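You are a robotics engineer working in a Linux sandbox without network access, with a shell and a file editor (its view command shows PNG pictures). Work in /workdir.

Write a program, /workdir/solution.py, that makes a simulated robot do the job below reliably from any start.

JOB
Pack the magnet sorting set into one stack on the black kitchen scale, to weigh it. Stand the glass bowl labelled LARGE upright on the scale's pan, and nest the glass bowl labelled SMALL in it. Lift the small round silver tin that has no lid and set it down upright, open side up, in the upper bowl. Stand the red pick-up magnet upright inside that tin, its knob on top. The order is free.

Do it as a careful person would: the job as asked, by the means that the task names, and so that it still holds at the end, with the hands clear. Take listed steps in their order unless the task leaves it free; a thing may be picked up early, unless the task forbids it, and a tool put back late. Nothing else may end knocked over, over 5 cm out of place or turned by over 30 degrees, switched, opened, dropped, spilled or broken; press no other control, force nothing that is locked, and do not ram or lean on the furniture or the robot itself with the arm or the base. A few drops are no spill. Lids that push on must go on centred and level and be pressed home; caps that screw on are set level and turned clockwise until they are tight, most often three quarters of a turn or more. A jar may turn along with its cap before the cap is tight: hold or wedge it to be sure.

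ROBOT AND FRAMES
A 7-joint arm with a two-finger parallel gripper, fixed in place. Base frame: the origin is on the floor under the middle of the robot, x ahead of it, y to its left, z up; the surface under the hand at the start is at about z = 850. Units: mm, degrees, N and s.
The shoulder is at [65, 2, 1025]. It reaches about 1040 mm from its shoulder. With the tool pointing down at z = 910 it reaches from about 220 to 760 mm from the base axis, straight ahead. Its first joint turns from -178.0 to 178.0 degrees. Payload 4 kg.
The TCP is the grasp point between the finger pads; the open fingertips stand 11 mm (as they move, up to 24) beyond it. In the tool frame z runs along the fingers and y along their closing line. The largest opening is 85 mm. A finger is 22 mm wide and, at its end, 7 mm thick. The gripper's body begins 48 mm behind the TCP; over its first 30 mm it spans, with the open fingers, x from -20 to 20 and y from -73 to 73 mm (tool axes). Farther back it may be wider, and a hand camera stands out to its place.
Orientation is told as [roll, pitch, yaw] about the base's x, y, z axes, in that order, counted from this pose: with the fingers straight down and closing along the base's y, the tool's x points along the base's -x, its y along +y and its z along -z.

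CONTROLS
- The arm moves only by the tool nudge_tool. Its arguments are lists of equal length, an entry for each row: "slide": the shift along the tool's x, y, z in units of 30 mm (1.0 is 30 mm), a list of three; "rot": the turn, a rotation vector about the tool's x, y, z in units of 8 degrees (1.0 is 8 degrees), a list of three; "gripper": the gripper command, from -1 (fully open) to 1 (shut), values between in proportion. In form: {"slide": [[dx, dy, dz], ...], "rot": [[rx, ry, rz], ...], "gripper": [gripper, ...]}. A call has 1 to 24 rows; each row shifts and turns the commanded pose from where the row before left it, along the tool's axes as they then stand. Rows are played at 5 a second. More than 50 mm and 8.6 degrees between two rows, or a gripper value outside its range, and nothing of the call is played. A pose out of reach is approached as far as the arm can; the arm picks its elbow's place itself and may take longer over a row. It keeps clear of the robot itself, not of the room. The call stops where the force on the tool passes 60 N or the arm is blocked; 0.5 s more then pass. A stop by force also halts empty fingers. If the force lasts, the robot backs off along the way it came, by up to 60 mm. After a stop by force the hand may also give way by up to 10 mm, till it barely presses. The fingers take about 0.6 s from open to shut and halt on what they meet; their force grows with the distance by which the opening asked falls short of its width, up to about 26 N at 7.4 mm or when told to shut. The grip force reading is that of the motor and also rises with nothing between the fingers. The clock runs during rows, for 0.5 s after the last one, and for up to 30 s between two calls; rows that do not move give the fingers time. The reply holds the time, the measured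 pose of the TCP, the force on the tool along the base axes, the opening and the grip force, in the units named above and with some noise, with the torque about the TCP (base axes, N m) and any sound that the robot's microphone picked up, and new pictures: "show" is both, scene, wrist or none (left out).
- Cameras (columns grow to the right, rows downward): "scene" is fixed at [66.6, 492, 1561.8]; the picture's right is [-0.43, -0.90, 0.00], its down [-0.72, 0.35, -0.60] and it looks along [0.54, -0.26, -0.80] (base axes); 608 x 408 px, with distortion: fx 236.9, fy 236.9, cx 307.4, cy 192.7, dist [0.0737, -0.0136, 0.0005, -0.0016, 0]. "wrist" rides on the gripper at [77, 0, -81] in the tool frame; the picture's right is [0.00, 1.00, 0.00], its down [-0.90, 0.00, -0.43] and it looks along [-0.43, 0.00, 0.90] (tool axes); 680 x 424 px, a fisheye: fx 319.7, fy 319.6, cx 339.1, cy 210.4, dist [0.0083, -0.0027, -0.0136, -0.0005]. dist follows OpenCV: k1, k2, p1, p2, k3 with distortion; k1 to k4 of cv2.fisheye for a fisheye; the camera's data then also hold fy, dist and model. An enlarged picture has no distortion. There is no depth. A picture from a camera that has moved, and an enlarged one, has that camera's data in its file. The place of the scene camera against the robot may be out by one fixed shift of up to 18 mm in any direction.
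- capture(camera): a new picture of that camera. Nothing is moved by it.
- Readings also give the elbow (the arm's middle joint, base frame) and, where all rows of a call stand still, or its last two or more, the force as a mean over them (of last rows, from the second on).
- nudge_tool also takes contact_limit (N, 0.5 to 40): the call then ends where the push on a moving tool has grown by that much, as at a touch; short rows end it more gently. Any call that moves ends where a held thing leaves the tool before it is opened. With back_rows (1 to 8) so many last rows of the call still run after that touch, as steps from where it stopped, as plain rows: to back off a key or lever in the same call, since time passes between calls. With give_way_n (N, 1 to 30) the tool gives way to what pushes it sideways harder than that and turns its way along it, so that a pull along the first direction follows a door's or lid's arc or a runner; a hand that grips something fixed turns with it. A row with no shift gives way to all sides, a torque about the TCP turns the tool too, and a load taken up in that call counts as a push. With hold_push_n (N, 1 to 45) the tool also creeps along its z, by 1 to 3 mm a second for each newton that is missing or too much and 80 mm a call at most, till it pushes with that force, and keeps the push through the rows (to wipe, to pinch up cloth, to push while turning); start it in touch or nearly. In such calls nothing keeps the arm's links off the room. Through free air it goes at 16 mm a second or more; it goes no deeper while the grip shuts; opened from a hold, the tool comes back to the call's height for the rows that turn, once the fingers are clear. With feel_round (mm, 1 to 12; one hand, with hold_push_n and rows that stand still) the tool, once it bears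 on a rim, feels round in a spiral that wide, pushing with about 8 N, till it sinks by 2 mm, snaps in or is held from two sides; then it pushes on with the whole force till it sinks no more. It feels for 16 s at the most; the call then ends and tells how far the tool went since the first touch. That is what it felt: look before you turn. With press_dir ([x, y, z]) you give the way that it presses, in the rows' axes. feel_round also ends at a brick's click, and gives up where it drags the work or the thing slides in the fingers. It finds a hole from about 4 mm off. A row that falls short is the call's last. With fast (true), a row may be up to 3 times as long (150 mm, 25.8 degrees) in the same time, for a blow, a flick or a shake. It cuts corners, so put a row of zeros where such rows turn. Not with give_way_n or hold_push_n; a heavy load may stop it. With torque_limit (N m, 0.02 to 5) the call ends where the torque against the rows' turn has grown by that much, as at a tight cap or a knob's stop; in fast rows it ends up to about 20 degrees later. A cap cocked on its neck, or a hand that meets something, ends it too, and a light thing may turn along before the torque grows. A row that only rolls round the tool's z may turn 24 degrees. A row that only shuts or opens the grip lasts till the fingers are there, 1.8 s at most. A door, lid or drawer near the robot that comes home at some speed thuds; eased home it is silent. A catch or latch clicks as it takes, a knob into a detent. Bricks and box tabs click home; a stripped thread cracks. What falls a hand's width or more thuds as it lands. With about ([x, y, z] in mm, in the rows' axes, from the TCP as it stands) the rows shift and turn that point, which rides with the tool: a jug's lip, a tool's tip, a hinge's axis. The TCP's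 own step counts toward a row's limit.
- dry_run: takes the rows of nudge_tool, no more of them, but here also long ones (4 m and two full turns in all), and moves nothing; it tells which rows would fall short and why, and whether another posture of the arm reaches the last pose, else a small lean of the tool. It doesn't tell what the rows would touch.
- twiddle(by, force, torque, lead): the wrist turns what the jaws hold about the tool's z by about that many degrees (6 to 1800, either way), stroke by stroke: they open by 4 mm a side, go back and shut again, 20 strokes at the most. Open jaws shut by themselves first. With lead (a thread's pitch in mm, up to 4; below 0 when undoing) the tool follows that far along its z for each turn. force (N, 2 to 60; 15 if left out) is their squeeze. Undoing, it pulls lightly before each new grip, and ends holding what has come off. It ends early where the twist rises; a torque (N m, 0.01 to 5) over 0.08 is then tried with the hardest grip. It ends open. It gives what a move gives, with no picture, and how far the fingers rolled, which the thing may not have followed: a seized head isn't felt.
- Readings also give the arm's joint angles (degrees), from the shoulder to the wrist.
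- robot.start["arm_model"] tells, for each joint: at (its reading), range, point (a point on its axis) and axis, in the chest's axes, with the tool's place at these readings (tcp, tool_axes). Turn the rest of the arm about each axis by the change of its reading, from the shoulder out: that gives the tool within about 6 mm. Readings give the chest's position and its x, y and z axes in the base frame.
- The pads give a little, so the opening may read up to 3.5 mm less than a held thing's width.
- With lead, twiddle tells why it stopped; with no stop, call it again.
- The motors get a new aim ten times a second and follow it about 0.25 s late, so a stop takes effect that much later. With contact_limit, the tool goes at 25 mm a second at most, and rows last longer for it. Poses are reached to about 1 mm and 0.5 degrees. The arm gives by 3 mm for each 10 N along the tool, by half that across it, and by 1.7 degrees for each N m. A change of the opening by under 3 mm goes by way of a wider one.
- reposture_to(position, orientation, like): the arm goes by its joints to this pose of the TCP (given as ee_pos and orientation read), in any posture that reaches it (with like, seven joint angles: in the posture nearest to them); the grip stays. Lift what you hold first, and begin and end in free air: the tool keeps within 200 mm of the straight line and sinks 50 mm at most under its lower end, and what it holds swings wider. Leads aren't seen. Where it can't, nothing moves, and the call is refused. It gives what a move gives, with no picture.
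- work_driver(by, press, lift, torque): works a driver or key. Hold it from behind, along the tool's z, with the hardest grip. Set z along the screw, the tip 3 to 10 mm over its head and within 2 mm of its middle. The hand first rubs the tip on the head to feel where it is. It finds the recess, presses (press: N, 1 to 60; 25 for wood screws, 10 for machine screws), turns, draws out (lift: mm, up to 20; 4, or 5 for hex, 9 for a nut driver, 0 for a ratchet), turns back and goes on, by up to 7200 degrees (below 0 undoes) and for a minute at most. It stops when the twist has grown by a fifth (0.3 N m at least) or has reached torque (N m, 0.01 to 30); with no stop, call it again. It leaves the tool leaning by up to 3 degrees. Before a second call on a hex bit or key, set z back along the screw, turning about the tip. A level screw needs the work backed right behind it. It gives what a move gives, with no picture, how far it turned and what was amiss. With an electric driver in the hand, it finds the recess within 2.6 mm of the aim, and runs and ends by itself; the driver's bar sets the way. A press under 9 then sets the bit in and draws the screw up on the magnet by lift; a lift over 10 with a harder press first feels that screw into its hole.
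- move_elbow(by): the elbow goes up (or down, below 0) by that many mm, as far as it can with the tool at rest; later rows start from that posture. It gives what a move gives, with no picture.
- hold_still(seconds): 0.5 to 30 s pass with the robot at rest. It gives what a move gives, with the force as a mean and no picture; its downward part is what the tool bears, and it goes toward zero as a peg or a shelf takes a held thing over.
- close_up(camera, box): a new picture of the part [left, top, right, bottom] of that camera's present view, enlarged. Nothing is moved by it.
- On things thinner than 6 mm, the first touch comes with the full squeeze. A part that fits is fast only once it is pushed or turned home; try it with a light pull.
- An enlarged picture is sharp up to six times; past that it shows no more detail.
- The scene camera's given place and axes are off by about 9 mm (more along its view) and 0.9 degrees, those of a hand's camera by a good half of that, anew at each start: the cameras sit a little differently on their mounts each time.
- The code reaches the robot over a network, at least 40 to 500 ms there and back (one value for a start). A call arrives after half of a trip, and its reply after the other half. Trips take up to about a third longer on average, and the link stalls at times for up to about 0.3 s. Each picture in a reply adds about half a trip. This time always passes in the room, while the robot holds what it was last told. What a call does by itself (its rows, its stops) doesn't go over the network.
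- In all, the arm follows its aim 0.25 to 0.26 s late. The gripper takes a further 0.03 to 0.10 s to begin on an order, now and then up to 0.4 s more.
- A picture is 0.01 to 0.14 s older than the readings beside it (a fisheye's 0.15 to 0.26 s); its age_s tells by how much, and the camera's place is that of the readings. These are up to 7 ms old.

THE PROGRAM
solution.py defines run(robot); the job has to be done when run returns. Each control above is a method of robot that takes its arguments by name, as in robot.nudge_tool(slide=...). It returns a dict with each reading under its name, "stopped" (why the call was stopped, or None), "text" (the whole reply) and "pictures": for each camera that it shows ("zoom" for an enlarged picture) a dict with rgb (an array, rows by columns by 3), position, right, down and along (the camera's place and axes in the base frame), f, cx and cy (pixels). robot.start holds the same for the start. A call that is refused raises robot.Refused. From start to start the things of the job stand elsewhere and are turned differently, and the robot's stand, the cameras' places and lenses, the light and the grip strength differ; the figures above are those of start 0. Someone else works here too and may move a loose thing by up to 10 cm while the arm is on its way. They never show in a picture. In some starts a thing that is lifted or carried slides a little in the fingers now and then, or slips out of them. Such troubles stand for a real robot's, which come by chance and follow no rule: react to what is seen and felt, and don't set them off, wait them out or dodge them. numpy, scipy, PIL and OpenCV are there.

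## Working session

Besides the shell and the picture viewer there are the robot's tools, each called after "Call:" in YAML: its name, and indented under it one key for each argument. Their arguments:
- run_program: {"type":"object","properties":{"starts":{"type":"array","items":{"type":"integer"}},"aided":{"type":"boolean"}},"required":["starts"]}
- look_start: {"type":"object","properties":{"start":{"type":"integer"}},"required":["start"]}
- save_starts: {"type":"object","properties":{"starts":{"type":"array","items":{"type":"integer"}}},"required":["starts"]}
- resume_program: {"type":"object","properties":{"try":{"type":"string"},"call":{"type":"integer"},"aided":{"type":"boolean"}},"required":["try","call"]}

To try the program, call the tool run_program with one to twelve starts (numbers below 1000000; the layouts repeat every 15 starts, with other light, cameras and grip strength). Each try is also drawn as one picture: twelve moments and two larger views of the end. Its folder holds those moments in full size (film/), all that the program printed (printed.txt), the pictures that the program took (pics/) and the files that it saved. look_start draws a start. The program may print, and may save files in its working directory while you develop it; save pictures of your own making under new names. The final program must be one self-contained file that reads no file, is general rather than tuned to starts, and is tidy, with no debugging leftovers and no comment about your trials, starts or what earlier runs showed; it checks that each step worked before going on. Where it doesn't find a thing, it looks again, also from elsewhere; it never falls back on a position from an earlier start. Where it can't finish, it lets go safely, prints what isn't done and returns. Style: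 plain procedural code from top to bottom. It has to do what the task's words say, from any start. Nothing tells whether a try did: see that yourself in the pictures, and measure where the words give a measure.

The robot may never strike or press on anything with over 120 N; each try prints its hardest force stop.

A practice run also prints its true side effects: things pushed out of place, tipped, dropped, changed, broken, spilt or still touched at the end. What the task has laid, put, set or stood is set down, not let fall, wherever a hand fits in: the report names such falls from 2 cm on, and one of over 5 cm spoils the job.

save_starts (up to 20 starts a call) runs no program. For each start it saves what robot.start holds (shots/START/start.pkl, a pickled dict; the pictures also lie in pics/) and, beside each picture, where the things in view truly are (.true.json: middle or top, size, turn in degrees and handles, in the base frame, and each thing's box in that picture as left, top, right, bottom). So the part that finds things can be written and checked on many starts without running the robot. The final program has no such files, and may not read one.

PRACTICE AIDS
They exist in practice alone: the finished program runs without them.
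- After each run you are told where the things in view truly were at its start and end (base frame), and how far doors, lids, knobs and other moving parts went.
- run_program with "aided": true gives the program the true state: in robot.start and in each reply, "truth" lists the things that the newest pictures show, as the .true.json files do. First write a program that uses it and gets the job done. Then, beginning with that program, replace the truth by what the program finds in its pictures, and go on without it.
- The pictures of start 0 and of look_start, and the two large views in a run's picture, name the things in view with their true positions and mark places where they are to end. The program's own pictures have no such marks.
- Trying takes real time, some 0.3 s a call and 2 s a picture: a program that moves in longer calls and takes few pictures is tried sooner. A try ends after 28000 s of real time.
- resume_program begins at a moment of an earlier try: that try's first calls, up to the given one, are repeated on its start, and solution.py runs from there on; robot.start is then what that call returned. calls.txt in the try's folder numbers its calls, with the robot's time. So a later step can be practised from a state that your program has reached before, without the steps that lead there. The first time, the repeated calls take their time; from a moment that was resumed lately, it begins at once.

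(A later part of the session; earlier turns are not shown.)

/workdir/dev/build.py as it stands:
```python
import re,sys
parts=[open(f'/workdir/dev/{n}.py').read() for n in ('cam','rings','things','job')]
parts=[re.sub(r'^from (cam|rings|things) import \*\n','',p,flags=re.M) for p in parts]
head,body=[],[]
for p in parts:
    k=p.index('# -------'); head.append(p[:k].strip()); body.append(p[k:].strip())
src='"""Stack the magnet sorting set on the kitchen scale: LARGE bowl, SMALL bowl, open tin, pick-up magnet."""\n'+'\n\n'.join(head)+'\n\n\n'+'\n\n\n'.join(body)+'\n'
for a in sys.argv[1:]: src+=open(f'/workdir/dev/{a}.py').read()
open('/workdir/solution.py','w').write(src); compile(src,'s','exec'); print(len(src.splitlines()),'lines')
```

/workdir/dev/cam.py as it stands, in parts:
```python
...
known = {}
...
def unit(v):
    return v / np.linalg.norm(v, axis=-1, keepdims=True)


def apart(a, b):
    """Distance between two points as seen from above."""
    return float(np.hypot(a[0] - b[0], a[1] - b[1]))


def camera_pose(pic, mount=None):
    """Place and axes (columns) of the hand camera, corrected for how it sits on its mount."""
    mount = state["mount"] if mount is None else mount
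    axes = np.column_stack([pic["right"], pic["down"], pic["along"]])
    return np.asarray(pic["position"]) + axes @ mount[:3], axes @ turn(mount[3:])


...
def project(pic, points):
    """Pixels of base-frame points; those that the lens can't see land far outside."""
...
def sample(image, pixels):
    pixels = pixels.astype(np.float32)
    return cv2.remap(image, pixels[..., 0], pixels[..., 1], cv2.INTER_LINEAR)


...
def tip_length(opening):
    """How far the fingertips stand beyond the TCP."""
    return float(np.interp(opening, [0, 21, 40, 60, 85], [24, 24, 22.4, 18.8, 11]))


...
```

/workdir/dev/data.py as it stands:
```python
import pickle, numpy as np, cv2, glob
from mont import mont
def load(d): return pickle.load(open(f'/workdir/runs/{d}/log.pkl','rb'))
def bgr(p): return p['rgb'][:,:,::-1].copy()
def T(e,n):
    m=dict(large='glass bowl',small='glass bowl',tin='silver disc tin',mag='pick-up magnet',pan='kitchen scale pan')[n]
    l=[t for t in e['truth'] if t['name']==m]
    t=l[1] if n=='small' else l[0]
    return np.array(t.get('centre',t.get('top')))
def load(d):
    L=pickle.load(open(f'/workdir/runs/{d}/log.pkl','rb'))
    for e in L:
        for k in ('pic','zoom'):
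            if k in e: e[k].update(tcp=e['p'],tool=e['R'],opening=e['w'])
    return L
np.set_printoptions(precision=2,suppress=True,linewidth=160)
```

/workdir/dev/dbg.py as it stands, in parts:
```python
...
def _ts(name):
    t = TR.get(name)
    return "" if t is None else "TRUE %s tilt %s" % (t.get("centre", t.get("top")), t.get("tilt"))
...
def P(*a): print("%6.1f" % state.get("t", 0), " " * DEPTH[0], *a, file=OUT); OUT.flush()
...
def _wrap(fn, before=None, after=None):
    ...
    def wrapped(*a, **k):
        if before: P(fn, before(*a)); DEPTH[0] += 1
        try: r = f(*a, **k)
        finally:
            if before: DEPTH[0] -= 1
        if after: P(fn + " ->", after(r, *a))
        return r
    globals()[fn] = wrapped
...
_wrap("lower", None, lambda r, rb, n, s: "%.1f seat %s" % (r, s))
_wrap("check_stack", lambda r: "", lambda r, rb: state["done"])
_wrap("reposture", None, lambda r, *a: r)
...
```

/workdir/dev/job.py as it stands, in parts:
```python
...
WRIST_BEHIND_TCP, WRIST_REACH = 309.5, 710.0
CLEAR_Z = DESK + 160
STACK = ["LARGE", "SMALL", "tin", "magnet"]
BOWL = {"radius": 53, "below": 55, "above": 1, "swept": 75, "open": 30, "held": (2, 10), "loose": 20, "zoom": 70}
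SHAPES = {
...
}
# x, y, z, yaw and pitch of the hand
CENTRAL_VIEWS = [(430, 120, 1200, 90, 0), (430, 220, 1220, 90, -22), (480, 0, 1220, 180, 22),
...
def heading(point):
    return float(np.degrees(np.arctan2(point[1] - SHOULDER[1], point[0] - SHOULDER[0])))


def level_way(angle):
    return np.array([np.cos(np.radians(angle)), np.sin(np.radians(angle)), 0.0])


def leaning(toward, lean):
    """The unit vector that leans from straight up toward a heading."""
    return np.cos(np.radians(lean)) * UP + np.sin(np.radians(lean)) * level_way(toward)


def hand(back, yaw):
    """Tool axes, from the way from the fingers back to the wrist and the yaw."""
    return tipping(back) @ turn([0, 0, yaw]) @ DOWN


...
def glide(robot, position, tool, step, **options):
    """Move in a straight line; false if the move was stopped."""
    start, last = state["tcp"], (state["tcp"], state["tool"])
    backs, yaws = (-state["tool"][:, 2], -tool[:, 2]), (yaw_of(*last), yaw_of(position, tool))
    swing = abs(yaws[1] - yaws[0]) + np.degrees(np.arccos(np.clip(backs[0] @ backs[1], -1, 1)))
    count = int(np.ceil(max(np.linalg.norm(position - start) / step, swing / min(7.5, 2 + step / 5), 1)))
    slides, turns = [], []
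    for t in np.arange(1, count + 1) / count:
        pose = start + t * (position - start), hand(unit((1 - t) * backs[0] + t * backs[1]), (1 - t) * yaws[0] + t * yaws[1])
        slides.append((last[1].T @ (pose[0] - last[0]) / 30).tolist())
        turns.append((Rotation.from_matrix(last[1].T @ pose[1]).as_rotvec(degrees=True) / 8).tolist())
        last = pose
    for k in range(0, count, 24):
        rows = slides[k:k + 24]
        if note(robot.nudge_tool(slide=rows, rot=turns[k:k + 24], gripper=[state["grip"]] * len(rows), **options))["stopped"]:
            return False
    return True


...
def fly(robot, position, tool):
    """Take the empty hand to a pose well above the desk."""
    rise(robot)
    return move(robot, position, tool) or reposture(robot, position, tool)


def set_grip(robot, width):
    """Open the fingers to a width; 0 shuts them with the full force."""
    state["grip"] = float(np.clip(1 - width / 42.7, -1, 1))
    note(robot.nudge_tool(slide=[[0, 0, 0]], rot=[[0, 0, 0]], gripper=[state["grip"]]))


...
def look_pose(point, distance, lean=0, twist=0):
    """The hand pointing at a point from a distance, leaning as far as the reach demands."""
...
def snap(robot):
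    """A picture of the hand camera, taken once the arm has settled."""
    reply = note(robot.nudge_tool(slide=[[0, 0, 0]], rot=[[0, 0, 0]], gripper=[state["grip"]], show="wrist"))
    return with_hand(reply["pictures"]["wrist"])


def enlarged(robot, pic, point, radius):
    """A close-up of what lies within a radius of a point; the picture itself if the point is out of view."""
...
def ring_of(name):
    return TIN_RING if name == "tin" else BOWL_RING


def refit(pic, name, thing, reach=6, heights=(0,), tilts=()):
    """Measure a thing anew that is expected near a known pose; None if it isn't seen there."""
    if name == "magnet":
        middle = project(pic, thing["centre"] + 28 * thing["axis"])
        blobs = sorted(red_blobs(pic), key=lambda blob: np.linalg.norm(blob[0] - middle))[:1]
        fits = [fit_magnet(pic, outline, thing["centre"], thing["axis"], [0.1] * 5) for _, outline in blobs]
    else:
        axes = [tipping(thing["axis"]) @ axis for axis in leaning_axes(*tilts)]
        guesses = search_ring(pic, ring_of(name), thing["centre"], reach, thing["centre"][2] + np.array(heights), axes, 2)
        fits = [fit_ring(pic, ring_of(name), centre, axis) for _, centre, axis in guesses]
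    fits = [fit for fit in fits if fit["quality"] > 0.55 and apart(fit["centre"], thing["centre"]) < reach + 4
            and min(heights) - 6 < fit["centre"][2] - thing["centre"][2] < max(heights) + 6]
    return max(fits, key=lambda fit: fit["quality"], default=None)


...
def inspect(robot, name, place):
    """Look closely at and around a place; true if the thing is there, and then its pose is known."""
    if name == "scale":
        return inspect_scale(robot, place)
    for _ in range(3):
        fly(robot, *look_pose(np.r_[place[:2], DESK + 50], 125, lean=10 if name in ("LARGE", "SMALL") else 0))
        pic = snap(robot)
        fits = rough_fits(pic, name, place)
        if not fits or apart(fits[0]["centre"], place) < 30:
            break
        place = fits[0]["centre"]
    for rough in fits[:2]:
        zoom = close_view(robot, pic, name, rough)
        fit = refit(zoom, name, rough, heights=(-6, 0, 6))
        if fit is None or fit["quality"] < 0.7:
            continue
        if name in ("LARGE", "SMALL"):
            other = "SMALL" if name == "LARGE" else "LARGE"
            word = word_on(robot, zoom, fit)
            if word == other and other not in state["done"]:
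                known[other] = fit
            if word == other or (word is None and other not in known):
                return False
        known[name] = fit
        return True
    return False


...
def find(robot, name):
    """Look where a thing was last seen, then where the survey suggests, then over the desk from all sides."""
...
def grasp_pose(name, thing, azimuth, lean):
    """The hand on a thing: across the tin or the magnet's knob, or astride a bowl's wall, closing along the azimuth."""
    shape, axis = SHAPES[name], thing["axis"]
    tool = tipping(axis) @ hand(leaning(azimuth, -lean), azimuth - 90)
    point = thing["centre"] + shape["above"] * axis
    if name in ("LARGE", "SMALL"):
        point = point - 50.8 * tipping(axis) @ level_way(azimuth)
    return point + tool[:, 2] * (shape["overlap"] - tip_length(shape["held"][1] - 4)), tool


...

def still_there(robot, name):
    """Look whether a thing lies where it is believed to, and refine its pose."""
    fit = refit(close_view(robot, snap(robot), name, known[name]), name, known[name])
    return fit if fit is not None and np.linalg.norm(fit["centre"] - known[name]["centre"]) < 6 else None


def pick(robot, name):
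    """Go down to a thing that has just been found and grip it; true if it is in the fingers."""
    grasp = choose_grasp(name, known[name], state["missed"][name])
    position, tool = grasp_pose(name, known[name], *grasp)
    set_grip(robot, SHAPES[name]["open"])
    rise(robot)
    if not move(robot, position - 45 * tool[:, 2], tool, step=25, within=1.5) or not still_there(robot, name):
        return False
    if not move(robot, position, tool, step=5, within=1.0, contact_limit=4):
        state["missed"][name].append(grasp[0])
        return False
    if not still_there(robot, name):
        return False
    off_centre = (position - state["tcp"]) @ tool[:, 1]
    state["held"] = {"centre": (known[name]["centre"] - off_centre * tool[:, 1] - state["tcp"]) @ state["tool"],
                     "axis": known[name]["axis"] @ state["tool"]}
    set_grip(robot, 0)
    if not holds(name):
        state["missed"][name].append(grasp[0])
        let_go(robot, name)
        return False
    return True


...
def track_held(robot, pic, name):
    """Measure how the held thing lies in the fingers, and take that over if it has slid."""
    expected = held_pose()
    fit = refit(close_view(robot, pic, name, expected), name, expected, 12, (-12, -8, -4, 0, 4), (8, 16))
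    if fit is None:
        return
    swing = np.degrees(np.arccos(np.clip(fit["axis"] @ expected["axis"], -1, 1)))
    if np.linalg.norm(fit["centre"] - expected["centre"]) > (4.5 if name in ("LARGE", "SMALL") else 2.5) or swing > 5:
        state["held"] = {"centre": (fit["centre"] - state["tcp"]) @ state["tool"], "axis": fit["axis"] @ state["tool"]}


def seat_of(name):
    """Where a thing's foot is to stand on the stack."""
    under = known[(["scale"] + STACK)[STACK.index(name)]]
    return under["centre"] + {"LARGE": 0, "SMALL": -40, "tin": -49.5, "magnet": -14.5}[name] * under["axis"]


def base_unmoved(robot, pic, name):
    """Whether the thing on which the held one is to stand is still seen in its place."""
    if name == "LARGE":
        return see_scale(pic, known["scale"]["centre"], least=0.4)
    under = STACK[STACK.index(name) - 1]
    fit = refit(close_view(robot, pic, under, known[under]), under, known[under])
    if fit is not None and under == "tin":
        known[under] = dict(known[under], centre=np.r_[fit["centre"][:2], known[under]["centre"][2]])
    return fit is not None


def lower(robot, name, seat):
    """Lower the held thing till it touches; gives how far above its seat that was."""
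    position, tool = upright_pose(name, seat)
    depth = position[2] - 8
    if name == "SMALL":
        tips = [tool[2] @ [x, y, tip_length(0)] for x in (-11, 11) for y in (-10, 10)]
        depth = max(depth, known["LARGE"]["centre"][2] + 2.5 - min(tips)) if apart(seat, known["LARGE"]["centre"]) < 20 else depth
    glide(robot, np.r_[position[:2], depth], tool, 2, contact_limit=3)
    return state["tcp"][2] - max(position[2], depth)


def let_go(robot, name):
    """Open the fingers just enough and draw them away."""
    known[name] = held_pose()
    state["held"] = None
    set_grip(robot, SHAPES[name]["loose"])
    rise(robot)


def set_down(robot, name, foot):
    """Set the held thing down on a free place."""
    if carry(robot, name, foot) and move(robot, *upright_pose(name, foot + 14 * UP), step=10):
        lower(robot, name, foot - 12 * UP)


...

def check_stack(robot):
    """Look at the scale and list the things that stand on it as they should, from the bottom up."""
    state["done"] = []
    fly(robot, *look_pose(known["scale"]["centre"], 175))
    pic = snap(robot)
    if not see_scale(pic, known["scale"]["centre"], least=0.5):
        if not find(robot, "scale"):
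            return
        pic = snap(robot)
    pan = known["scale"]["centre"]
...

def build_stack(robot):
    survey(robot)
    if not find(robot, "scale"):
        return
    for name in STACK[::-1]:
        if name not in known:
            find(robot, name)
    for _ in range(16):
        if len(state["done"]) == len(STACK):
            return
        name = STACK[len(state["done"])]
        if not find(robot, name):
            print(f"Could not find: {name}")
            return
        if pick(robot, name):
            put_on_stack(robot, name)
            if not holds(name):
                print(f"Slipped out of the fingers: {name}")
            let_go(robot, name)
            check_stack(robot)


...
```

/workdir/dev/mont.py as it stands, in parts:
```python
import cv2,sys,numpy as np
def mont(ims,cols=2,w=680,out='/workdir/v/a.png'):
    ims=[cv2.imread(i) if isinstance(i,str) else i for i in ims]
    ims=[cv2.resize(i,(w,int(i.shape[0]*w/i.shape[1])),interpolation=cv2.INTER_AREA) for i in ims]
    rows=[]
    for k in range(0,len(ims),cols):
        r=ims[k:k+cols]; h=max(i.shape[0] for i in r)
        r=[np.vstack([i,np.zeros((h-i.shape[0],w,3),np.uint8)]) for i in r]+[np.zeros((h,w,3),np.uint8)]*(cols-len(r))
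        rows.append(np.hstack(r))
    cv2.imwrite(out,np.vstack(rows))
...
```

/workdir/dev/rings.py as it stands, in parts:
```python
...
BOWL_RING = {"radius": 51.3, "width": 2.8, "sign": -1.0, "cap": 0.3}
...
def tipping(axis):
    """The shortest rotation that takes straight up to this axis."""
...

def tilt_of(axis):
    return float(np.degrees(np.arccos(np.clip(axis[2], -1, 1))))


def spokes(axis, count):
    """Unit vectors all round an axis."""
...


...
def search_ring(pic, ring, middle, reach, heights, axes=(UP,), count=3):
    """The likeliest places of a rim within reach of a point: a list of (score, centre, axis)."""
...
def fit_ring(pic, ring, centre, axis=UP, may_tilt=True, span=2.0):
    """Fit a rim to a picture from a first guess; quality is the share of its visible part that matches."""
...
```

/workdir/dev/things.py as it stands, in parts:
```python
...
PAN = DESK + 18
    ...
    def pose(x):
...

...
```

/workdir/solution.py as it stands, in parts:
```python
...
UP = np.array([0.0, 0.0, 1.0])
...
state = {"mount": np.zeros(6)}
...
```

```bash
cd /workdir/dev; cat >> data.py <<'E'
def load2(d):
    import cam
    D=pickle.load(open(f'/workdir/runs/{d}/log.pkl','rb'))
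    for e in D['log']:
        e['pic']['rgb']=cv2.imdecode(e['pic'].pop('jpg'),1)
    cam.state['mount']=D['mount']; cam.state['balance']=D['balance']
    return D['log']
def draw_ring(im,pic,c,axis,r,col=(0,255,0)):
    import rings
    for p in rings.project(pic,c+r*rings.spokes(axis,48)): cv2.circle(im,tuple(p.astype(int).tolist()),1,col,-1)
E
cat > show.py <<'E'
from data import *
import sys
L=load2(sys.argv[1]); cols,w=int(sys.argv[2]),int(sys.argv[3]); ims=[]
for n in sys.argv[4:]:
    im=bgr(L[int(n)]['pic']); cv2.putText(im,n,(5,30),0,1,(0,255,0),2); ims.append(im)
mont(ims,cols,w)
E
python3 show.py 011_start3 3 660 26 39 53 34 48 67
```

```text
(no output)
```

View /workdir/v/a.png

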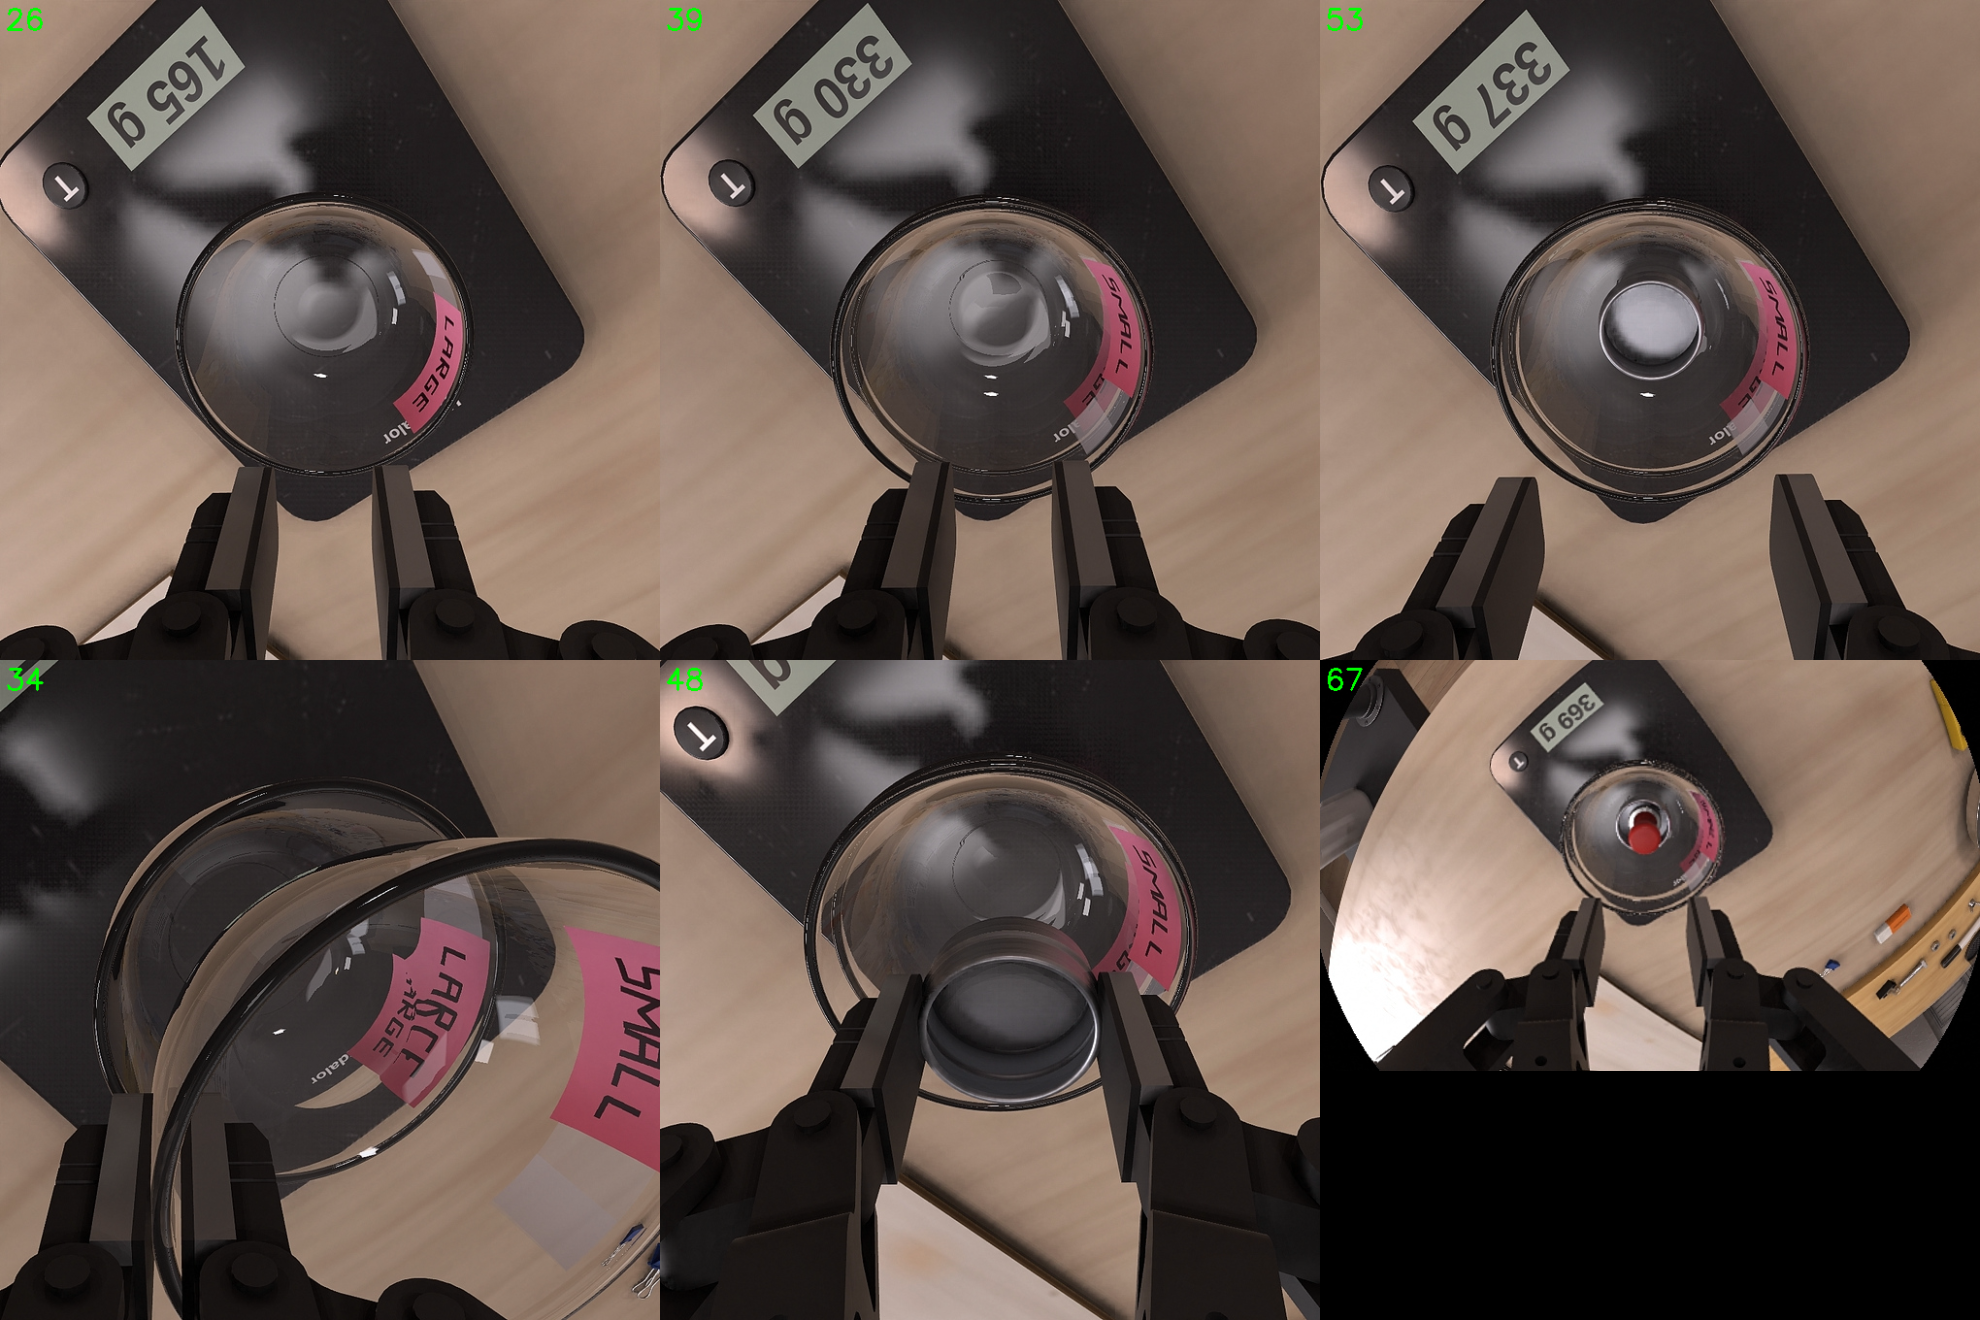

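```bash
cd /workdir/dev; cat > t15.py <<'E'
from data import *
from job import *
M=pickle.load(open('mounts.pkl','rb'))
for d in M:
    L=load(d); state['mount']=M[d]; out=[]
    for tag in ('after_large','after_small','after_tin','over_tin'):
        es=[e for e in L if e['tag']==tag]
        if not es: continue
        e=es[-1]; pic=e['zoom'] if tag!='over_tin' else e['pic']; c=T(e,'large'); tz=T(e,'small')[2]+27 if tag!='after_large' else 923
        o=tag[6:9]
        for z in (923,939):
            g=search_ring(pic,BOWL_RING,c,40,[z-2,z+2] if z>930 else [z],count=1)[0]
            f=fit_ring(pic,BOWL_RING,g[1],may_tilt=False,span=1.2)
            o+=' [%.2f q%.2f dz%3.0f xy%2.0f]'%(g[0],f['quality'],f['centre'][2]-(tz if z>930 else 923),apart(f['centre'],c))
        out.append(o)
    print(d[9:].ljust(2),' '.join(out))
E
python3 t15.py
```

```text
1  lar [0.60 q0.95 dz  0 xy 1] [0.33 q0.41 dz  8 xy 6] sma [0.44 q0.46 dz  6 xy 9] [0.66 q0.88 dz -1 xy 1] tin [0.51 q0.45 dz -2 xy14] [0.50 q0.71 dz -0 xy 1] in [0.37 q0.37 dz  5 xy13] [0.41 q0.78 dz  1 xy 1]
2  lar [0.54 q0.93 dz  1 xy 1] [0.37 q0.92 dz  1 xy 1] sma [0.36 q0.53 dz  4 xy12] [0.38 q0.86 dz  0 xy 2] tin [0.46 q0.40 dz  2 xy 4] [0.48 q0.53 dz -4 xy 5] in [0.37 q0.47 dz  6 xy11] [0.36 q0.64 dz  4 xy 3]
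8  lar [0.76 q0.87 dz  0 xy 2] [0.44 q0.87 dz  0 xy 2] sma [0.69 q0.67 dz -0 xy 1] [0.72 q0.86 dz -0 xy 2] tin [0.57 q0.61 dz  0 xy 1] [0.59 q0.88 dz  1 xy 1] in [0.35 q0.53 dz  0 xy 4] [0.47 q0.77 dz -0 xy 1]
10 lar [0.55 q0.92 dz -0 xy 1] [0.38 q0.41 dz  2 xy 1] sma [0.35 q0.38 dz  9 xy 7] [0.47 q0.86 dz -1 xy 2] tin [0.51 q0.50 dz  3 xy 2] [0.41 q0.59 dz  3 xy 2] in [0.39 q0.46 dz  5 xy10] [0.39 q0.72 dz  0 xy 0]
11 lar [0.55 q0.82 dz  0 xy 2] [0.34 q0.60 dz  1 xy 2] sma [0.44 q0.53 dz -1 xy 2] [0.64 q0.92 dz -0 xy 2] tin [0.46 q0.48 dz  3 xy 7] [0.51 q0.75 dz  1 xy 1] in [0.40 q0.37 dz  1 xy17] [0.44 q0.95 dz  0 xy 1]
12 lar [0.58 q0.85 dz  0 xy 1] [0.32 q0.29 dz 16 xy10] sma [0.49 q0.59 dz  1 xy 1] [0.60 q0.89 dz  1 xy 1] tin [0.45 q0.61 dz -0 xy 3] [0.57 q0.76 dz  1 xy 1] in [0.34 q0.43 dz -2 xy16] [0.36 q0.73 dz  1 xy 2]
13 lar [0.56 q0.97 dz  1 xy 1] [0.36 q0.46 dz  9 xy 6] sma [0.53 q0.58 dz -2 xy 3] [0.73 q1.00 dz -1 xy 2] tin [0.47 q0.41 dz  5 xy12] [0.56 q0.91 dz  0 xy 1] in [0.35 q0.53 dz  6 xy 6] [0.40 q0.86 dz -0 xy 1]
14 lar [0.52 q0.90 dz  0 xy 1] [0.31 q0.40 dz  6 xy 5] sma [0.40 q0.57 dz -1 xy 2] [0.54 q0.89 dz -0 xy 2] tin [0.42 q0.45 dz -2 xy15] [0.49 q0.72 dz  0 xy 1] in [0.34 q0.37 dz  3 xy 6] [0.39 q0.78 dz  1 xy 0]
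15 lar [0.54 q0.98 dz  0 xy 1] [0.35 q0.42 dz  8 xy 5] sma [0.40 q0.39 dz  6 xy 9] [0.48 q0.78 dz  0 xy 1] tin [0.44 q0.46 dz  3 xy 3] [0.40 q0.54 dz  3 xy 2] in [0.38 q0.39 dz  5 xy11] [0.39 q0.61 dz  0 xy 1]
3  lar [0.61 q0.86 dz  0 xy 1] [0.34 q0.34 dz 15 xy10] sma [0.36 q0.40 dz -8 xy 8] [0.51 q0.62 dz -1 xy 2] tin [0.51 q0.48 dz  2 xy 5] [0.48 q0.66 dz  1 xy 1] in [0.44 q0.51 dz  3 xy10] [0.41 q0.74 dz  0 xy 2]
4  lar [0.57 q0.87 dz  0 xy 2] [0.33 q0.88 dz  0 xy 2]
5  lar [0.54 q0.91 dz  1 xy 2] [0.37 q0.47 dz  9 xy 6] sma [0.44 q0.46 dz  5 xy12] [0.59 q0.93 dz  0 xy 2] tin [0.46 q0.60 dz  8 xy 7] [0.45 q0.54 dz -3 xy 3] in [0.35 q0.43 dz  5 xy 6] [0.34 q0.49 dz  3 xy 4]
6  lar [0.53 q0.99 dz  1 xy 1] [0.37 q0.37 dz 12 xy 9] sma [0.43 q0.54 dz -1 xy 2] [0.67 q1.00 dz  0 xy 1] tin [0.45 q0.46 dz  4 xy13] [0.56 q0.78 dz  2 xy 1] in [0.38 q0.38 dz  0 xy22] [0.44 q0.88 dz  0 xy 2]
7  lar [0.56 q0.91 dz  0 xy 1] [0.32 q0.90 dz  0 xy 1] sma [0.43 q0.44 dz -2 xy 3] [0.62 q0.82 dz -0 xy 2] tin [0.44 q0.47 dz -4 xy17] [0.52 q0.73 dz  0 xy 1] in [0.38 q0.37 dz  5 xy15] [0.48 q0.89 dz  1 xy 1]
9  lar [0.50 q0.85 dz  1 xy 0] [0.34 q0.35 dz 14 xy 9] sma [0.36 q0.55 dz  3 xy12] [0.43 q0.58 dz  5 xy 4] tin [0.50 q0.45 dz -0 xy 6] [0.44 q0.50 dz -5 xy 5] in [0.45 q0.51 dz  4 xy10] [0.37 q0.61 dz -0 xy 1]
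```

```bash
cd /workdir/dev; cat > t16.py <<'E'
from data import *
from job import *
M=pickle.load(open('mounts.pkl','rb')); ims=[]
for d in ['008_start2','009_start9','009_start5','009_start15','009_start6']:
    L=load(d); state['mount']=M[d]
    for tag in ('after_large','after_small'):
        e=[e for e in L if e['tag']==tag][-1]; pic=e['zoom']; n=tag[6:]; c=T(e,n)+[0,0,27]
        print(d,[t['tilt'] for t in e['truth'] if t['name']=='glass bowl'],c)
        out=spokes(UP,900); pts=c+51.3*out; o=camera_pose(pic)[0]
        ac=unit(np.cross(np.cross(UP,out),pts-o)); ac*=np.sign((ac*out).sum(1))[:,None]
        px=project(pic,pts[None]+np.arange(10,-12,-0.25)[:,None,None]*ac[None])
        im=sample(bgr(pic),px); im=np.uint8(255*(im/255.)**0.6); im[40,::12]=(0,255,0); ims.append(im)
mont(ims,1,1800)
E
python3 t16.py
```

```text
008_start2 [0, 0] [418. 366. 923.]
008_start2 [0, 0] [418. 366. 937.]
009_start9 [0, 0] [369. 415. 923.]
009_start9 [0, 0] [369. 413. 937.]
009_start5 [0, 0] [369. 466. 923.]
009_start5 [0, 0] [369. 466. 938.]
009_start15 [0, 0] [369. 466. 923.]
009_start15 [0, 0] [369. 466. 937.]
009_start6 [0, 0] [421. 466. 923.]
009_start6 [0, 0] [419. 466. 940.]
```

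View /workdir/v/a.png

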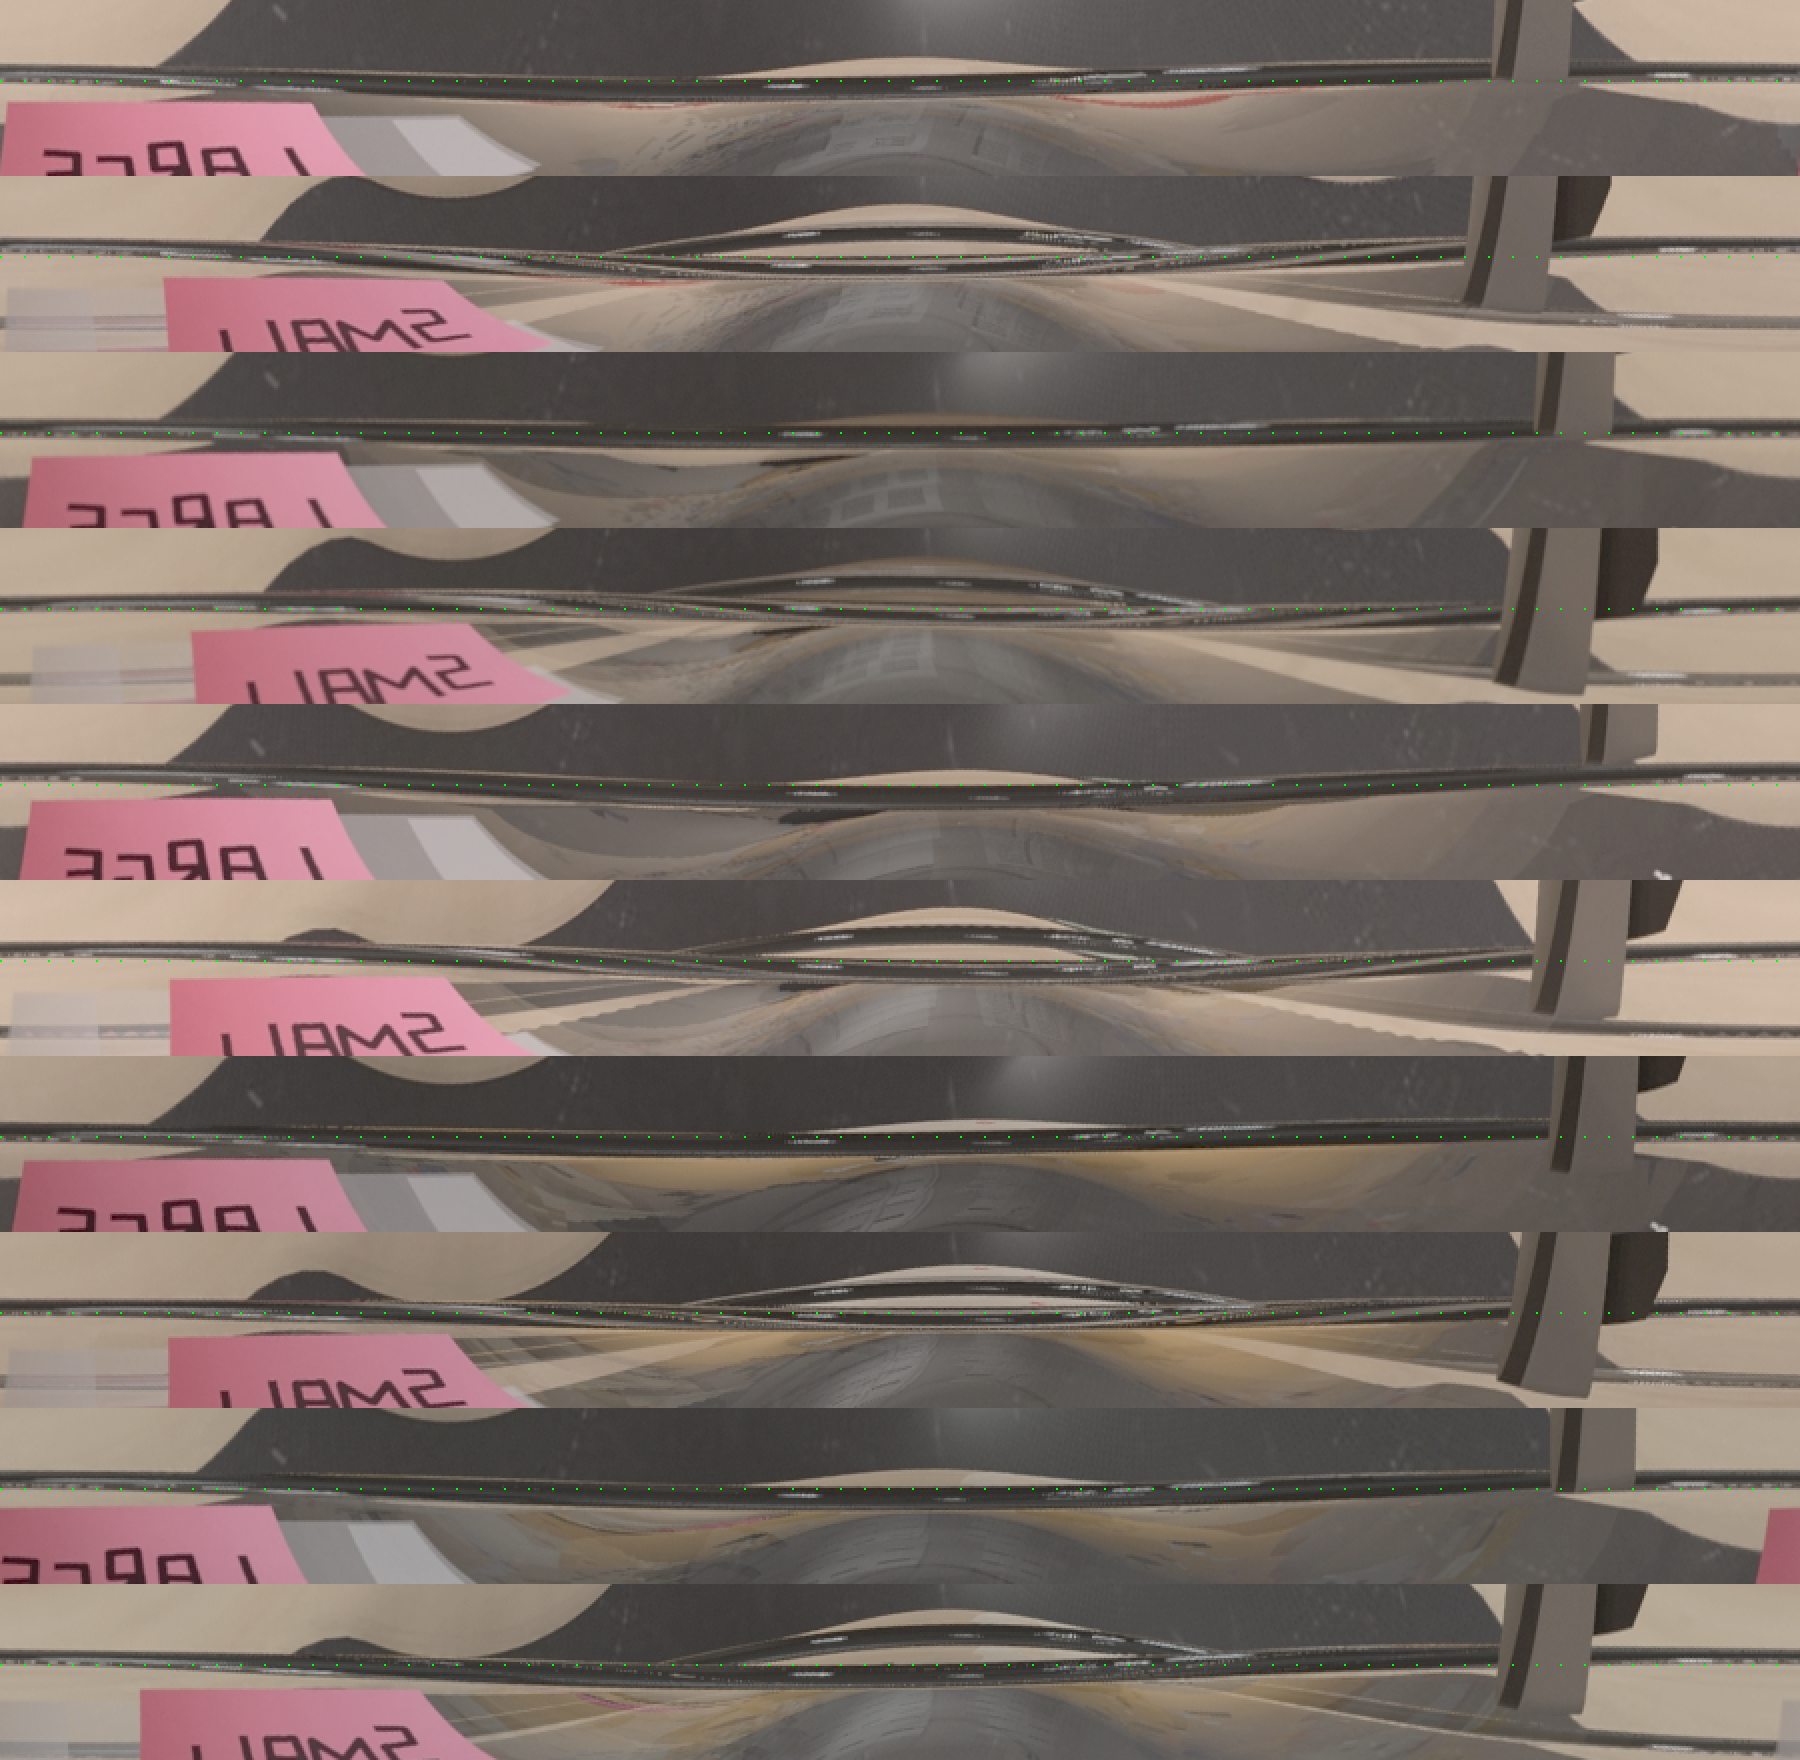

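```bash
cd /workdir/dev; python3 - <<'E'
s=open('job.py').read()
def rep(a,b,cnt=1):
    global s
    assert s.count(a)>=1,a
    s=s.replace(a,b)
def between(a,b,new):
    global s
    i=s.index(a); j=s.index(b,i); s=s[:i]+new+s[j:]
between('BOWL = {','# x, y, z, yaw','''BOWLS = STACK[:2]
# A thing's pose is the centre of its rim (the magnet's: of its foot) and its axis.
#   below, above: how far it reaches from that centre    radius, swept: its radius without and with the fingers
#   wall, lean: where and at what slant it is gripped    overlap: how far the fingers reach down it
#   open, held, loose: openings before, in and after the grip    zoom: radius of a close-up
#   slide, swing: the least shift and turn in the fingers that a picture can tell
BOWL = {"below": 55, "above": 1, "radius": 53, "swept": 75, "wall": 50.8, "lean": 13,
        "open": 30, "held": (2, 10), "loose": 20, "zoom": 70, "slide": 6, "swing": 5}
SHAPES = {
    "LARGE": dict(BOWL, overlap=24),
    "SMALL": dict(BOWL, overlap=21),
    "tin": {"below": 18.7, "above": 0.3, "radius": 20, "swept": 45, "wall": 0, "lean": 0, "overlap": 12,
            "open": 60, "held": (34, 44), "loose": 47, "zoom": 38, "slide": 4, "swing": 8},
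    "magnet": {"below": 0, "above": 45, "radius": 13, "swept": 30, "wall": 0, "lean": 0, "overlap": 18,
               "open": 46, "held": (15, 25), "loose": 34, "zoom": 42, "slide": 3, "swing": 6},
}
''')
rep('name in ("LARGE", "SMALL")','name in BOWLS')
rep('def refit(pic, name, thing, reach=6, heights=(0,), tilts=()):','def refit(pic, name, thing, reach=6, heights=(0,), tilts=(), least=0.55):')
rep('fits = [fit_ring(pic, ring_of(name), centre, axis) for _, centre, axis in guesses]\n    fits = [fit for fit in fits if fit["quality"] > 0.55 and','fits = [fit_ring(pic, ring_of(name), centre, axis) for _, centre, axis in guesses]\n    fits = [fit for fit in fits if fit["quality"] > least and')
rep('''        fit = refit(zoom, name, rough, heights=(-6, 0, 6))
        if fit is None or fit["quality"] < 0.7:
            continue
''','''        fit = refit(zoom, name, rough, heights=(-6, 0, 6), least=0.7)
        if fit is None:
            continue
        if tilt_of(fit["axis"]) < 5:
            fit["axis"] = UP
''')
between('    point = thing["centre"] + shape["above"] * axis\n','    return point + tool','''    point = thing["centre"] + shape["above"] * axis - shape["wall"] * tipping(axis) @ level_way(azimuth)
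''')
between('    off_centre = (position','    set_grip(robot, 0)','''    snug_position, snug_tool = grasp_pose(name, known[name], grasp[0], SHAPES[name]["lean"])
    take_as_held(name, (known[name]["centre"] - snug_position) @ snug_tool + (position - state["tcp"]) @ tool,
                 known[name]["axis"] @ snug_tool)
''')
rep('def still_there(robot, name):\n    """Look whether a thing lies where it is believed to, and refine its pose."""','''def take_as_held(name, centre, axis):
    """Keep a thing's pose in the tool's axes; across the pads it has no play."""
    lean = np.radians(SHAPES[name]["lean"])
    along = np.cos(lean) * unit(axis[[0, 2]])
    state["held"] = {"centre": np.array([centre[0], SHAPES[name]["wall"] * np.cos(lean), centre[2]]),
                     "axis": np.array([along[0], np.sin(lean), along[1]])}


def still_there(robot, name):
    """Look whether a thing lies where it is believed to."""''')
rep('return fit if fit is not None and np.linalg.norm(fit["centre"] - known[name]["centre"]) < 6 else None','return fit is not None and np.linalg.norm(fit["centre"] - known[name]["centre"]) < 6')
between('    swing = np.degrees(np.arccos(np.clip(fit["axis"] @ expected','def seat_of','''    before = state["held"]
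    take_as_held(name, (fit["centre"] - state["tcp"]) @ state["tool"], fit["axis"] @ state["tool"])
    if (np.linalg.norm(state["held"]["centre"] - before["centre"]) < SHAPES[name]["slide"]
            and angle_between(state["held"]["axis"], before["axis"]) < SHAPES[name]["swing"]):
        state["held"] = before


''')
rep('np.degrees(np.arccos(np.clip(backs[0] @ backs[1], -1, 1)))','angle_between(*backs)')
rep('known[under]), under, known[under])','known[under]), under, known[under], least=0.4)')
between('    depth = position[2] - 8\n','def let_go','''    depth = position[2] - 45
    if name == "SMALL" and apart(seat, known["LARGE"]["centre"]) < 20:
        fingertip = min(tool[2] @ [x, -10, tip_length(0)] for x in (-11, 11))
        depth = max(depth, known["LARGE"]["centre"][2] + 3 - fingertip)
    glide(robot, np.r_[position[:2], depth], tool, 2, contact_limit=3)
    return state["tcp"][2] - max(position[2], depth)


''')
rep('lower(robot, name, foot - 12 * UP)','lower(robot, name, foot)')
between('def check_stack','def build_stack','''def check_bowls(robot):
    """Look straight down on the pan, where the two rims show apart; gives the bowls that stand there as they should."""
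    set_grip(robot, 90)
    for looked_for_scale in (False, True):
        pan = known["scale"]["centre"]
        tool = hand(leaning(heading(pan) - 90, 14), heading(pan) - 90)
        fly(robot, pan + 235 * UP - tool @ CAMERA_IN_TOOL, tool)
        zoom = enlarged(robot, snap(robot), pan + 65 * UP, 90)
        if "LARGE" in state["done"]:
            upper = refit(zoom, "SMALL", dict(known["LARGE"], centre=known["LARGE"]["centre"] + 16 * UP), 3, (-2, 2), least=0.6)
            if upper is not None and tilt_of(upper["axis"]) < 9:
                known["SMALL"] = {"centre": np.r_[known["LARGE"]["centre"][:2], upper["centre"][2]], "axis": UP}
                return BOWLS
        lower_bowl = refit(zoom, "LARGE", {"centre": pan + 55 * UP, "axis": UP}, 35)
        if lower_bowl is not None and tilt_of(lower_bowl["axis"]) < 9:
            known["LARGE"] = {"centre": np.r_[lower_bowl["centre"][:2], PAN + 55], "axis": UP}
            return BOWLS[:1]
        if looked_for_scale or not find(robot, "scale") or apart(known["scale"]["centre"], pan) < 15:
            return []


def check_contents(robot):
    """Look into the upper bowl; gives the tin and the magnet, as far as they stand there as they should."""
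    seat = seat_of("tin")
    fly(robot, *look_pose(seat, 135))
    zoom = enlarged(robot, snap(robot), seat + 25 * UP, 42)
    tin = refit(zoom, "tin", {"centre": seat + SHAPES["tin"]["below"] * UP, "axis": UP}, 8, (-3, 0, 3))
    if tin is None or tilt_of(tin["axis"]) > 9:
        return []
    known["tin"] = dict(tin, axis=UP)
    magnet = refit(zoom, "magnet", {"centre": seat_of("magnet"), "axis": UP}, 3)
    if magnet is None or tilt_of(magnet["axis"]) > 9:
        return ["tin"]
    known["magnet"] = magnet
    return ["tin", "magnet"]


def check_stack(robot, name):
    """After a thing has left the hand, note what stands on the scale; a tin at its right height vouches for the bowls."""
    contents = [] if name in BOWLS else check_contents(robot)
    state["done"] = BOWLS + contents if contents else check_bowls(robot)


''')
rep('check_stack(robot)\n','check_stack(robot, name)\n')
rep('CLEAR_Z =','CAMERA_IN_TOOL = np.array([77.0, 0.0, -81.0])\nCLEAR_Z =')
open('job.py','w').write(s)
s=open('rings.py').read()
rep('''def tilt_of(axis):
    return float(np.degrees(np.arccos(np.clip(axis[2], -1, 1))))''','''def angle_between(a, b):
    return float(np.degrees(np.arccos(np.clip(a @ b, -1, 1))))


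def tilt_of(axis):
    return angle_between(axis, UP)''')
open('rings.py','w').write(s)
s=open('dbg.py').read()
rep('_wrap("check_stack", lambda r: "", lambda r, rb: state["done"])','_wrap("check_stack", lambda r, n: "", lambda r, rb, n: state["done"])')
s+='''
'''
rep('''    finally:
        OUT.flush();''','''    finally:
        try: P("END", *["%s %s" % (n, _ts(n)) for n in STACK])
        except Exception: pass
        OUT.flush();''')
open('dbg.py','w').write(s)
E
python3 build.py dbg
```

```text
1216 lines
```

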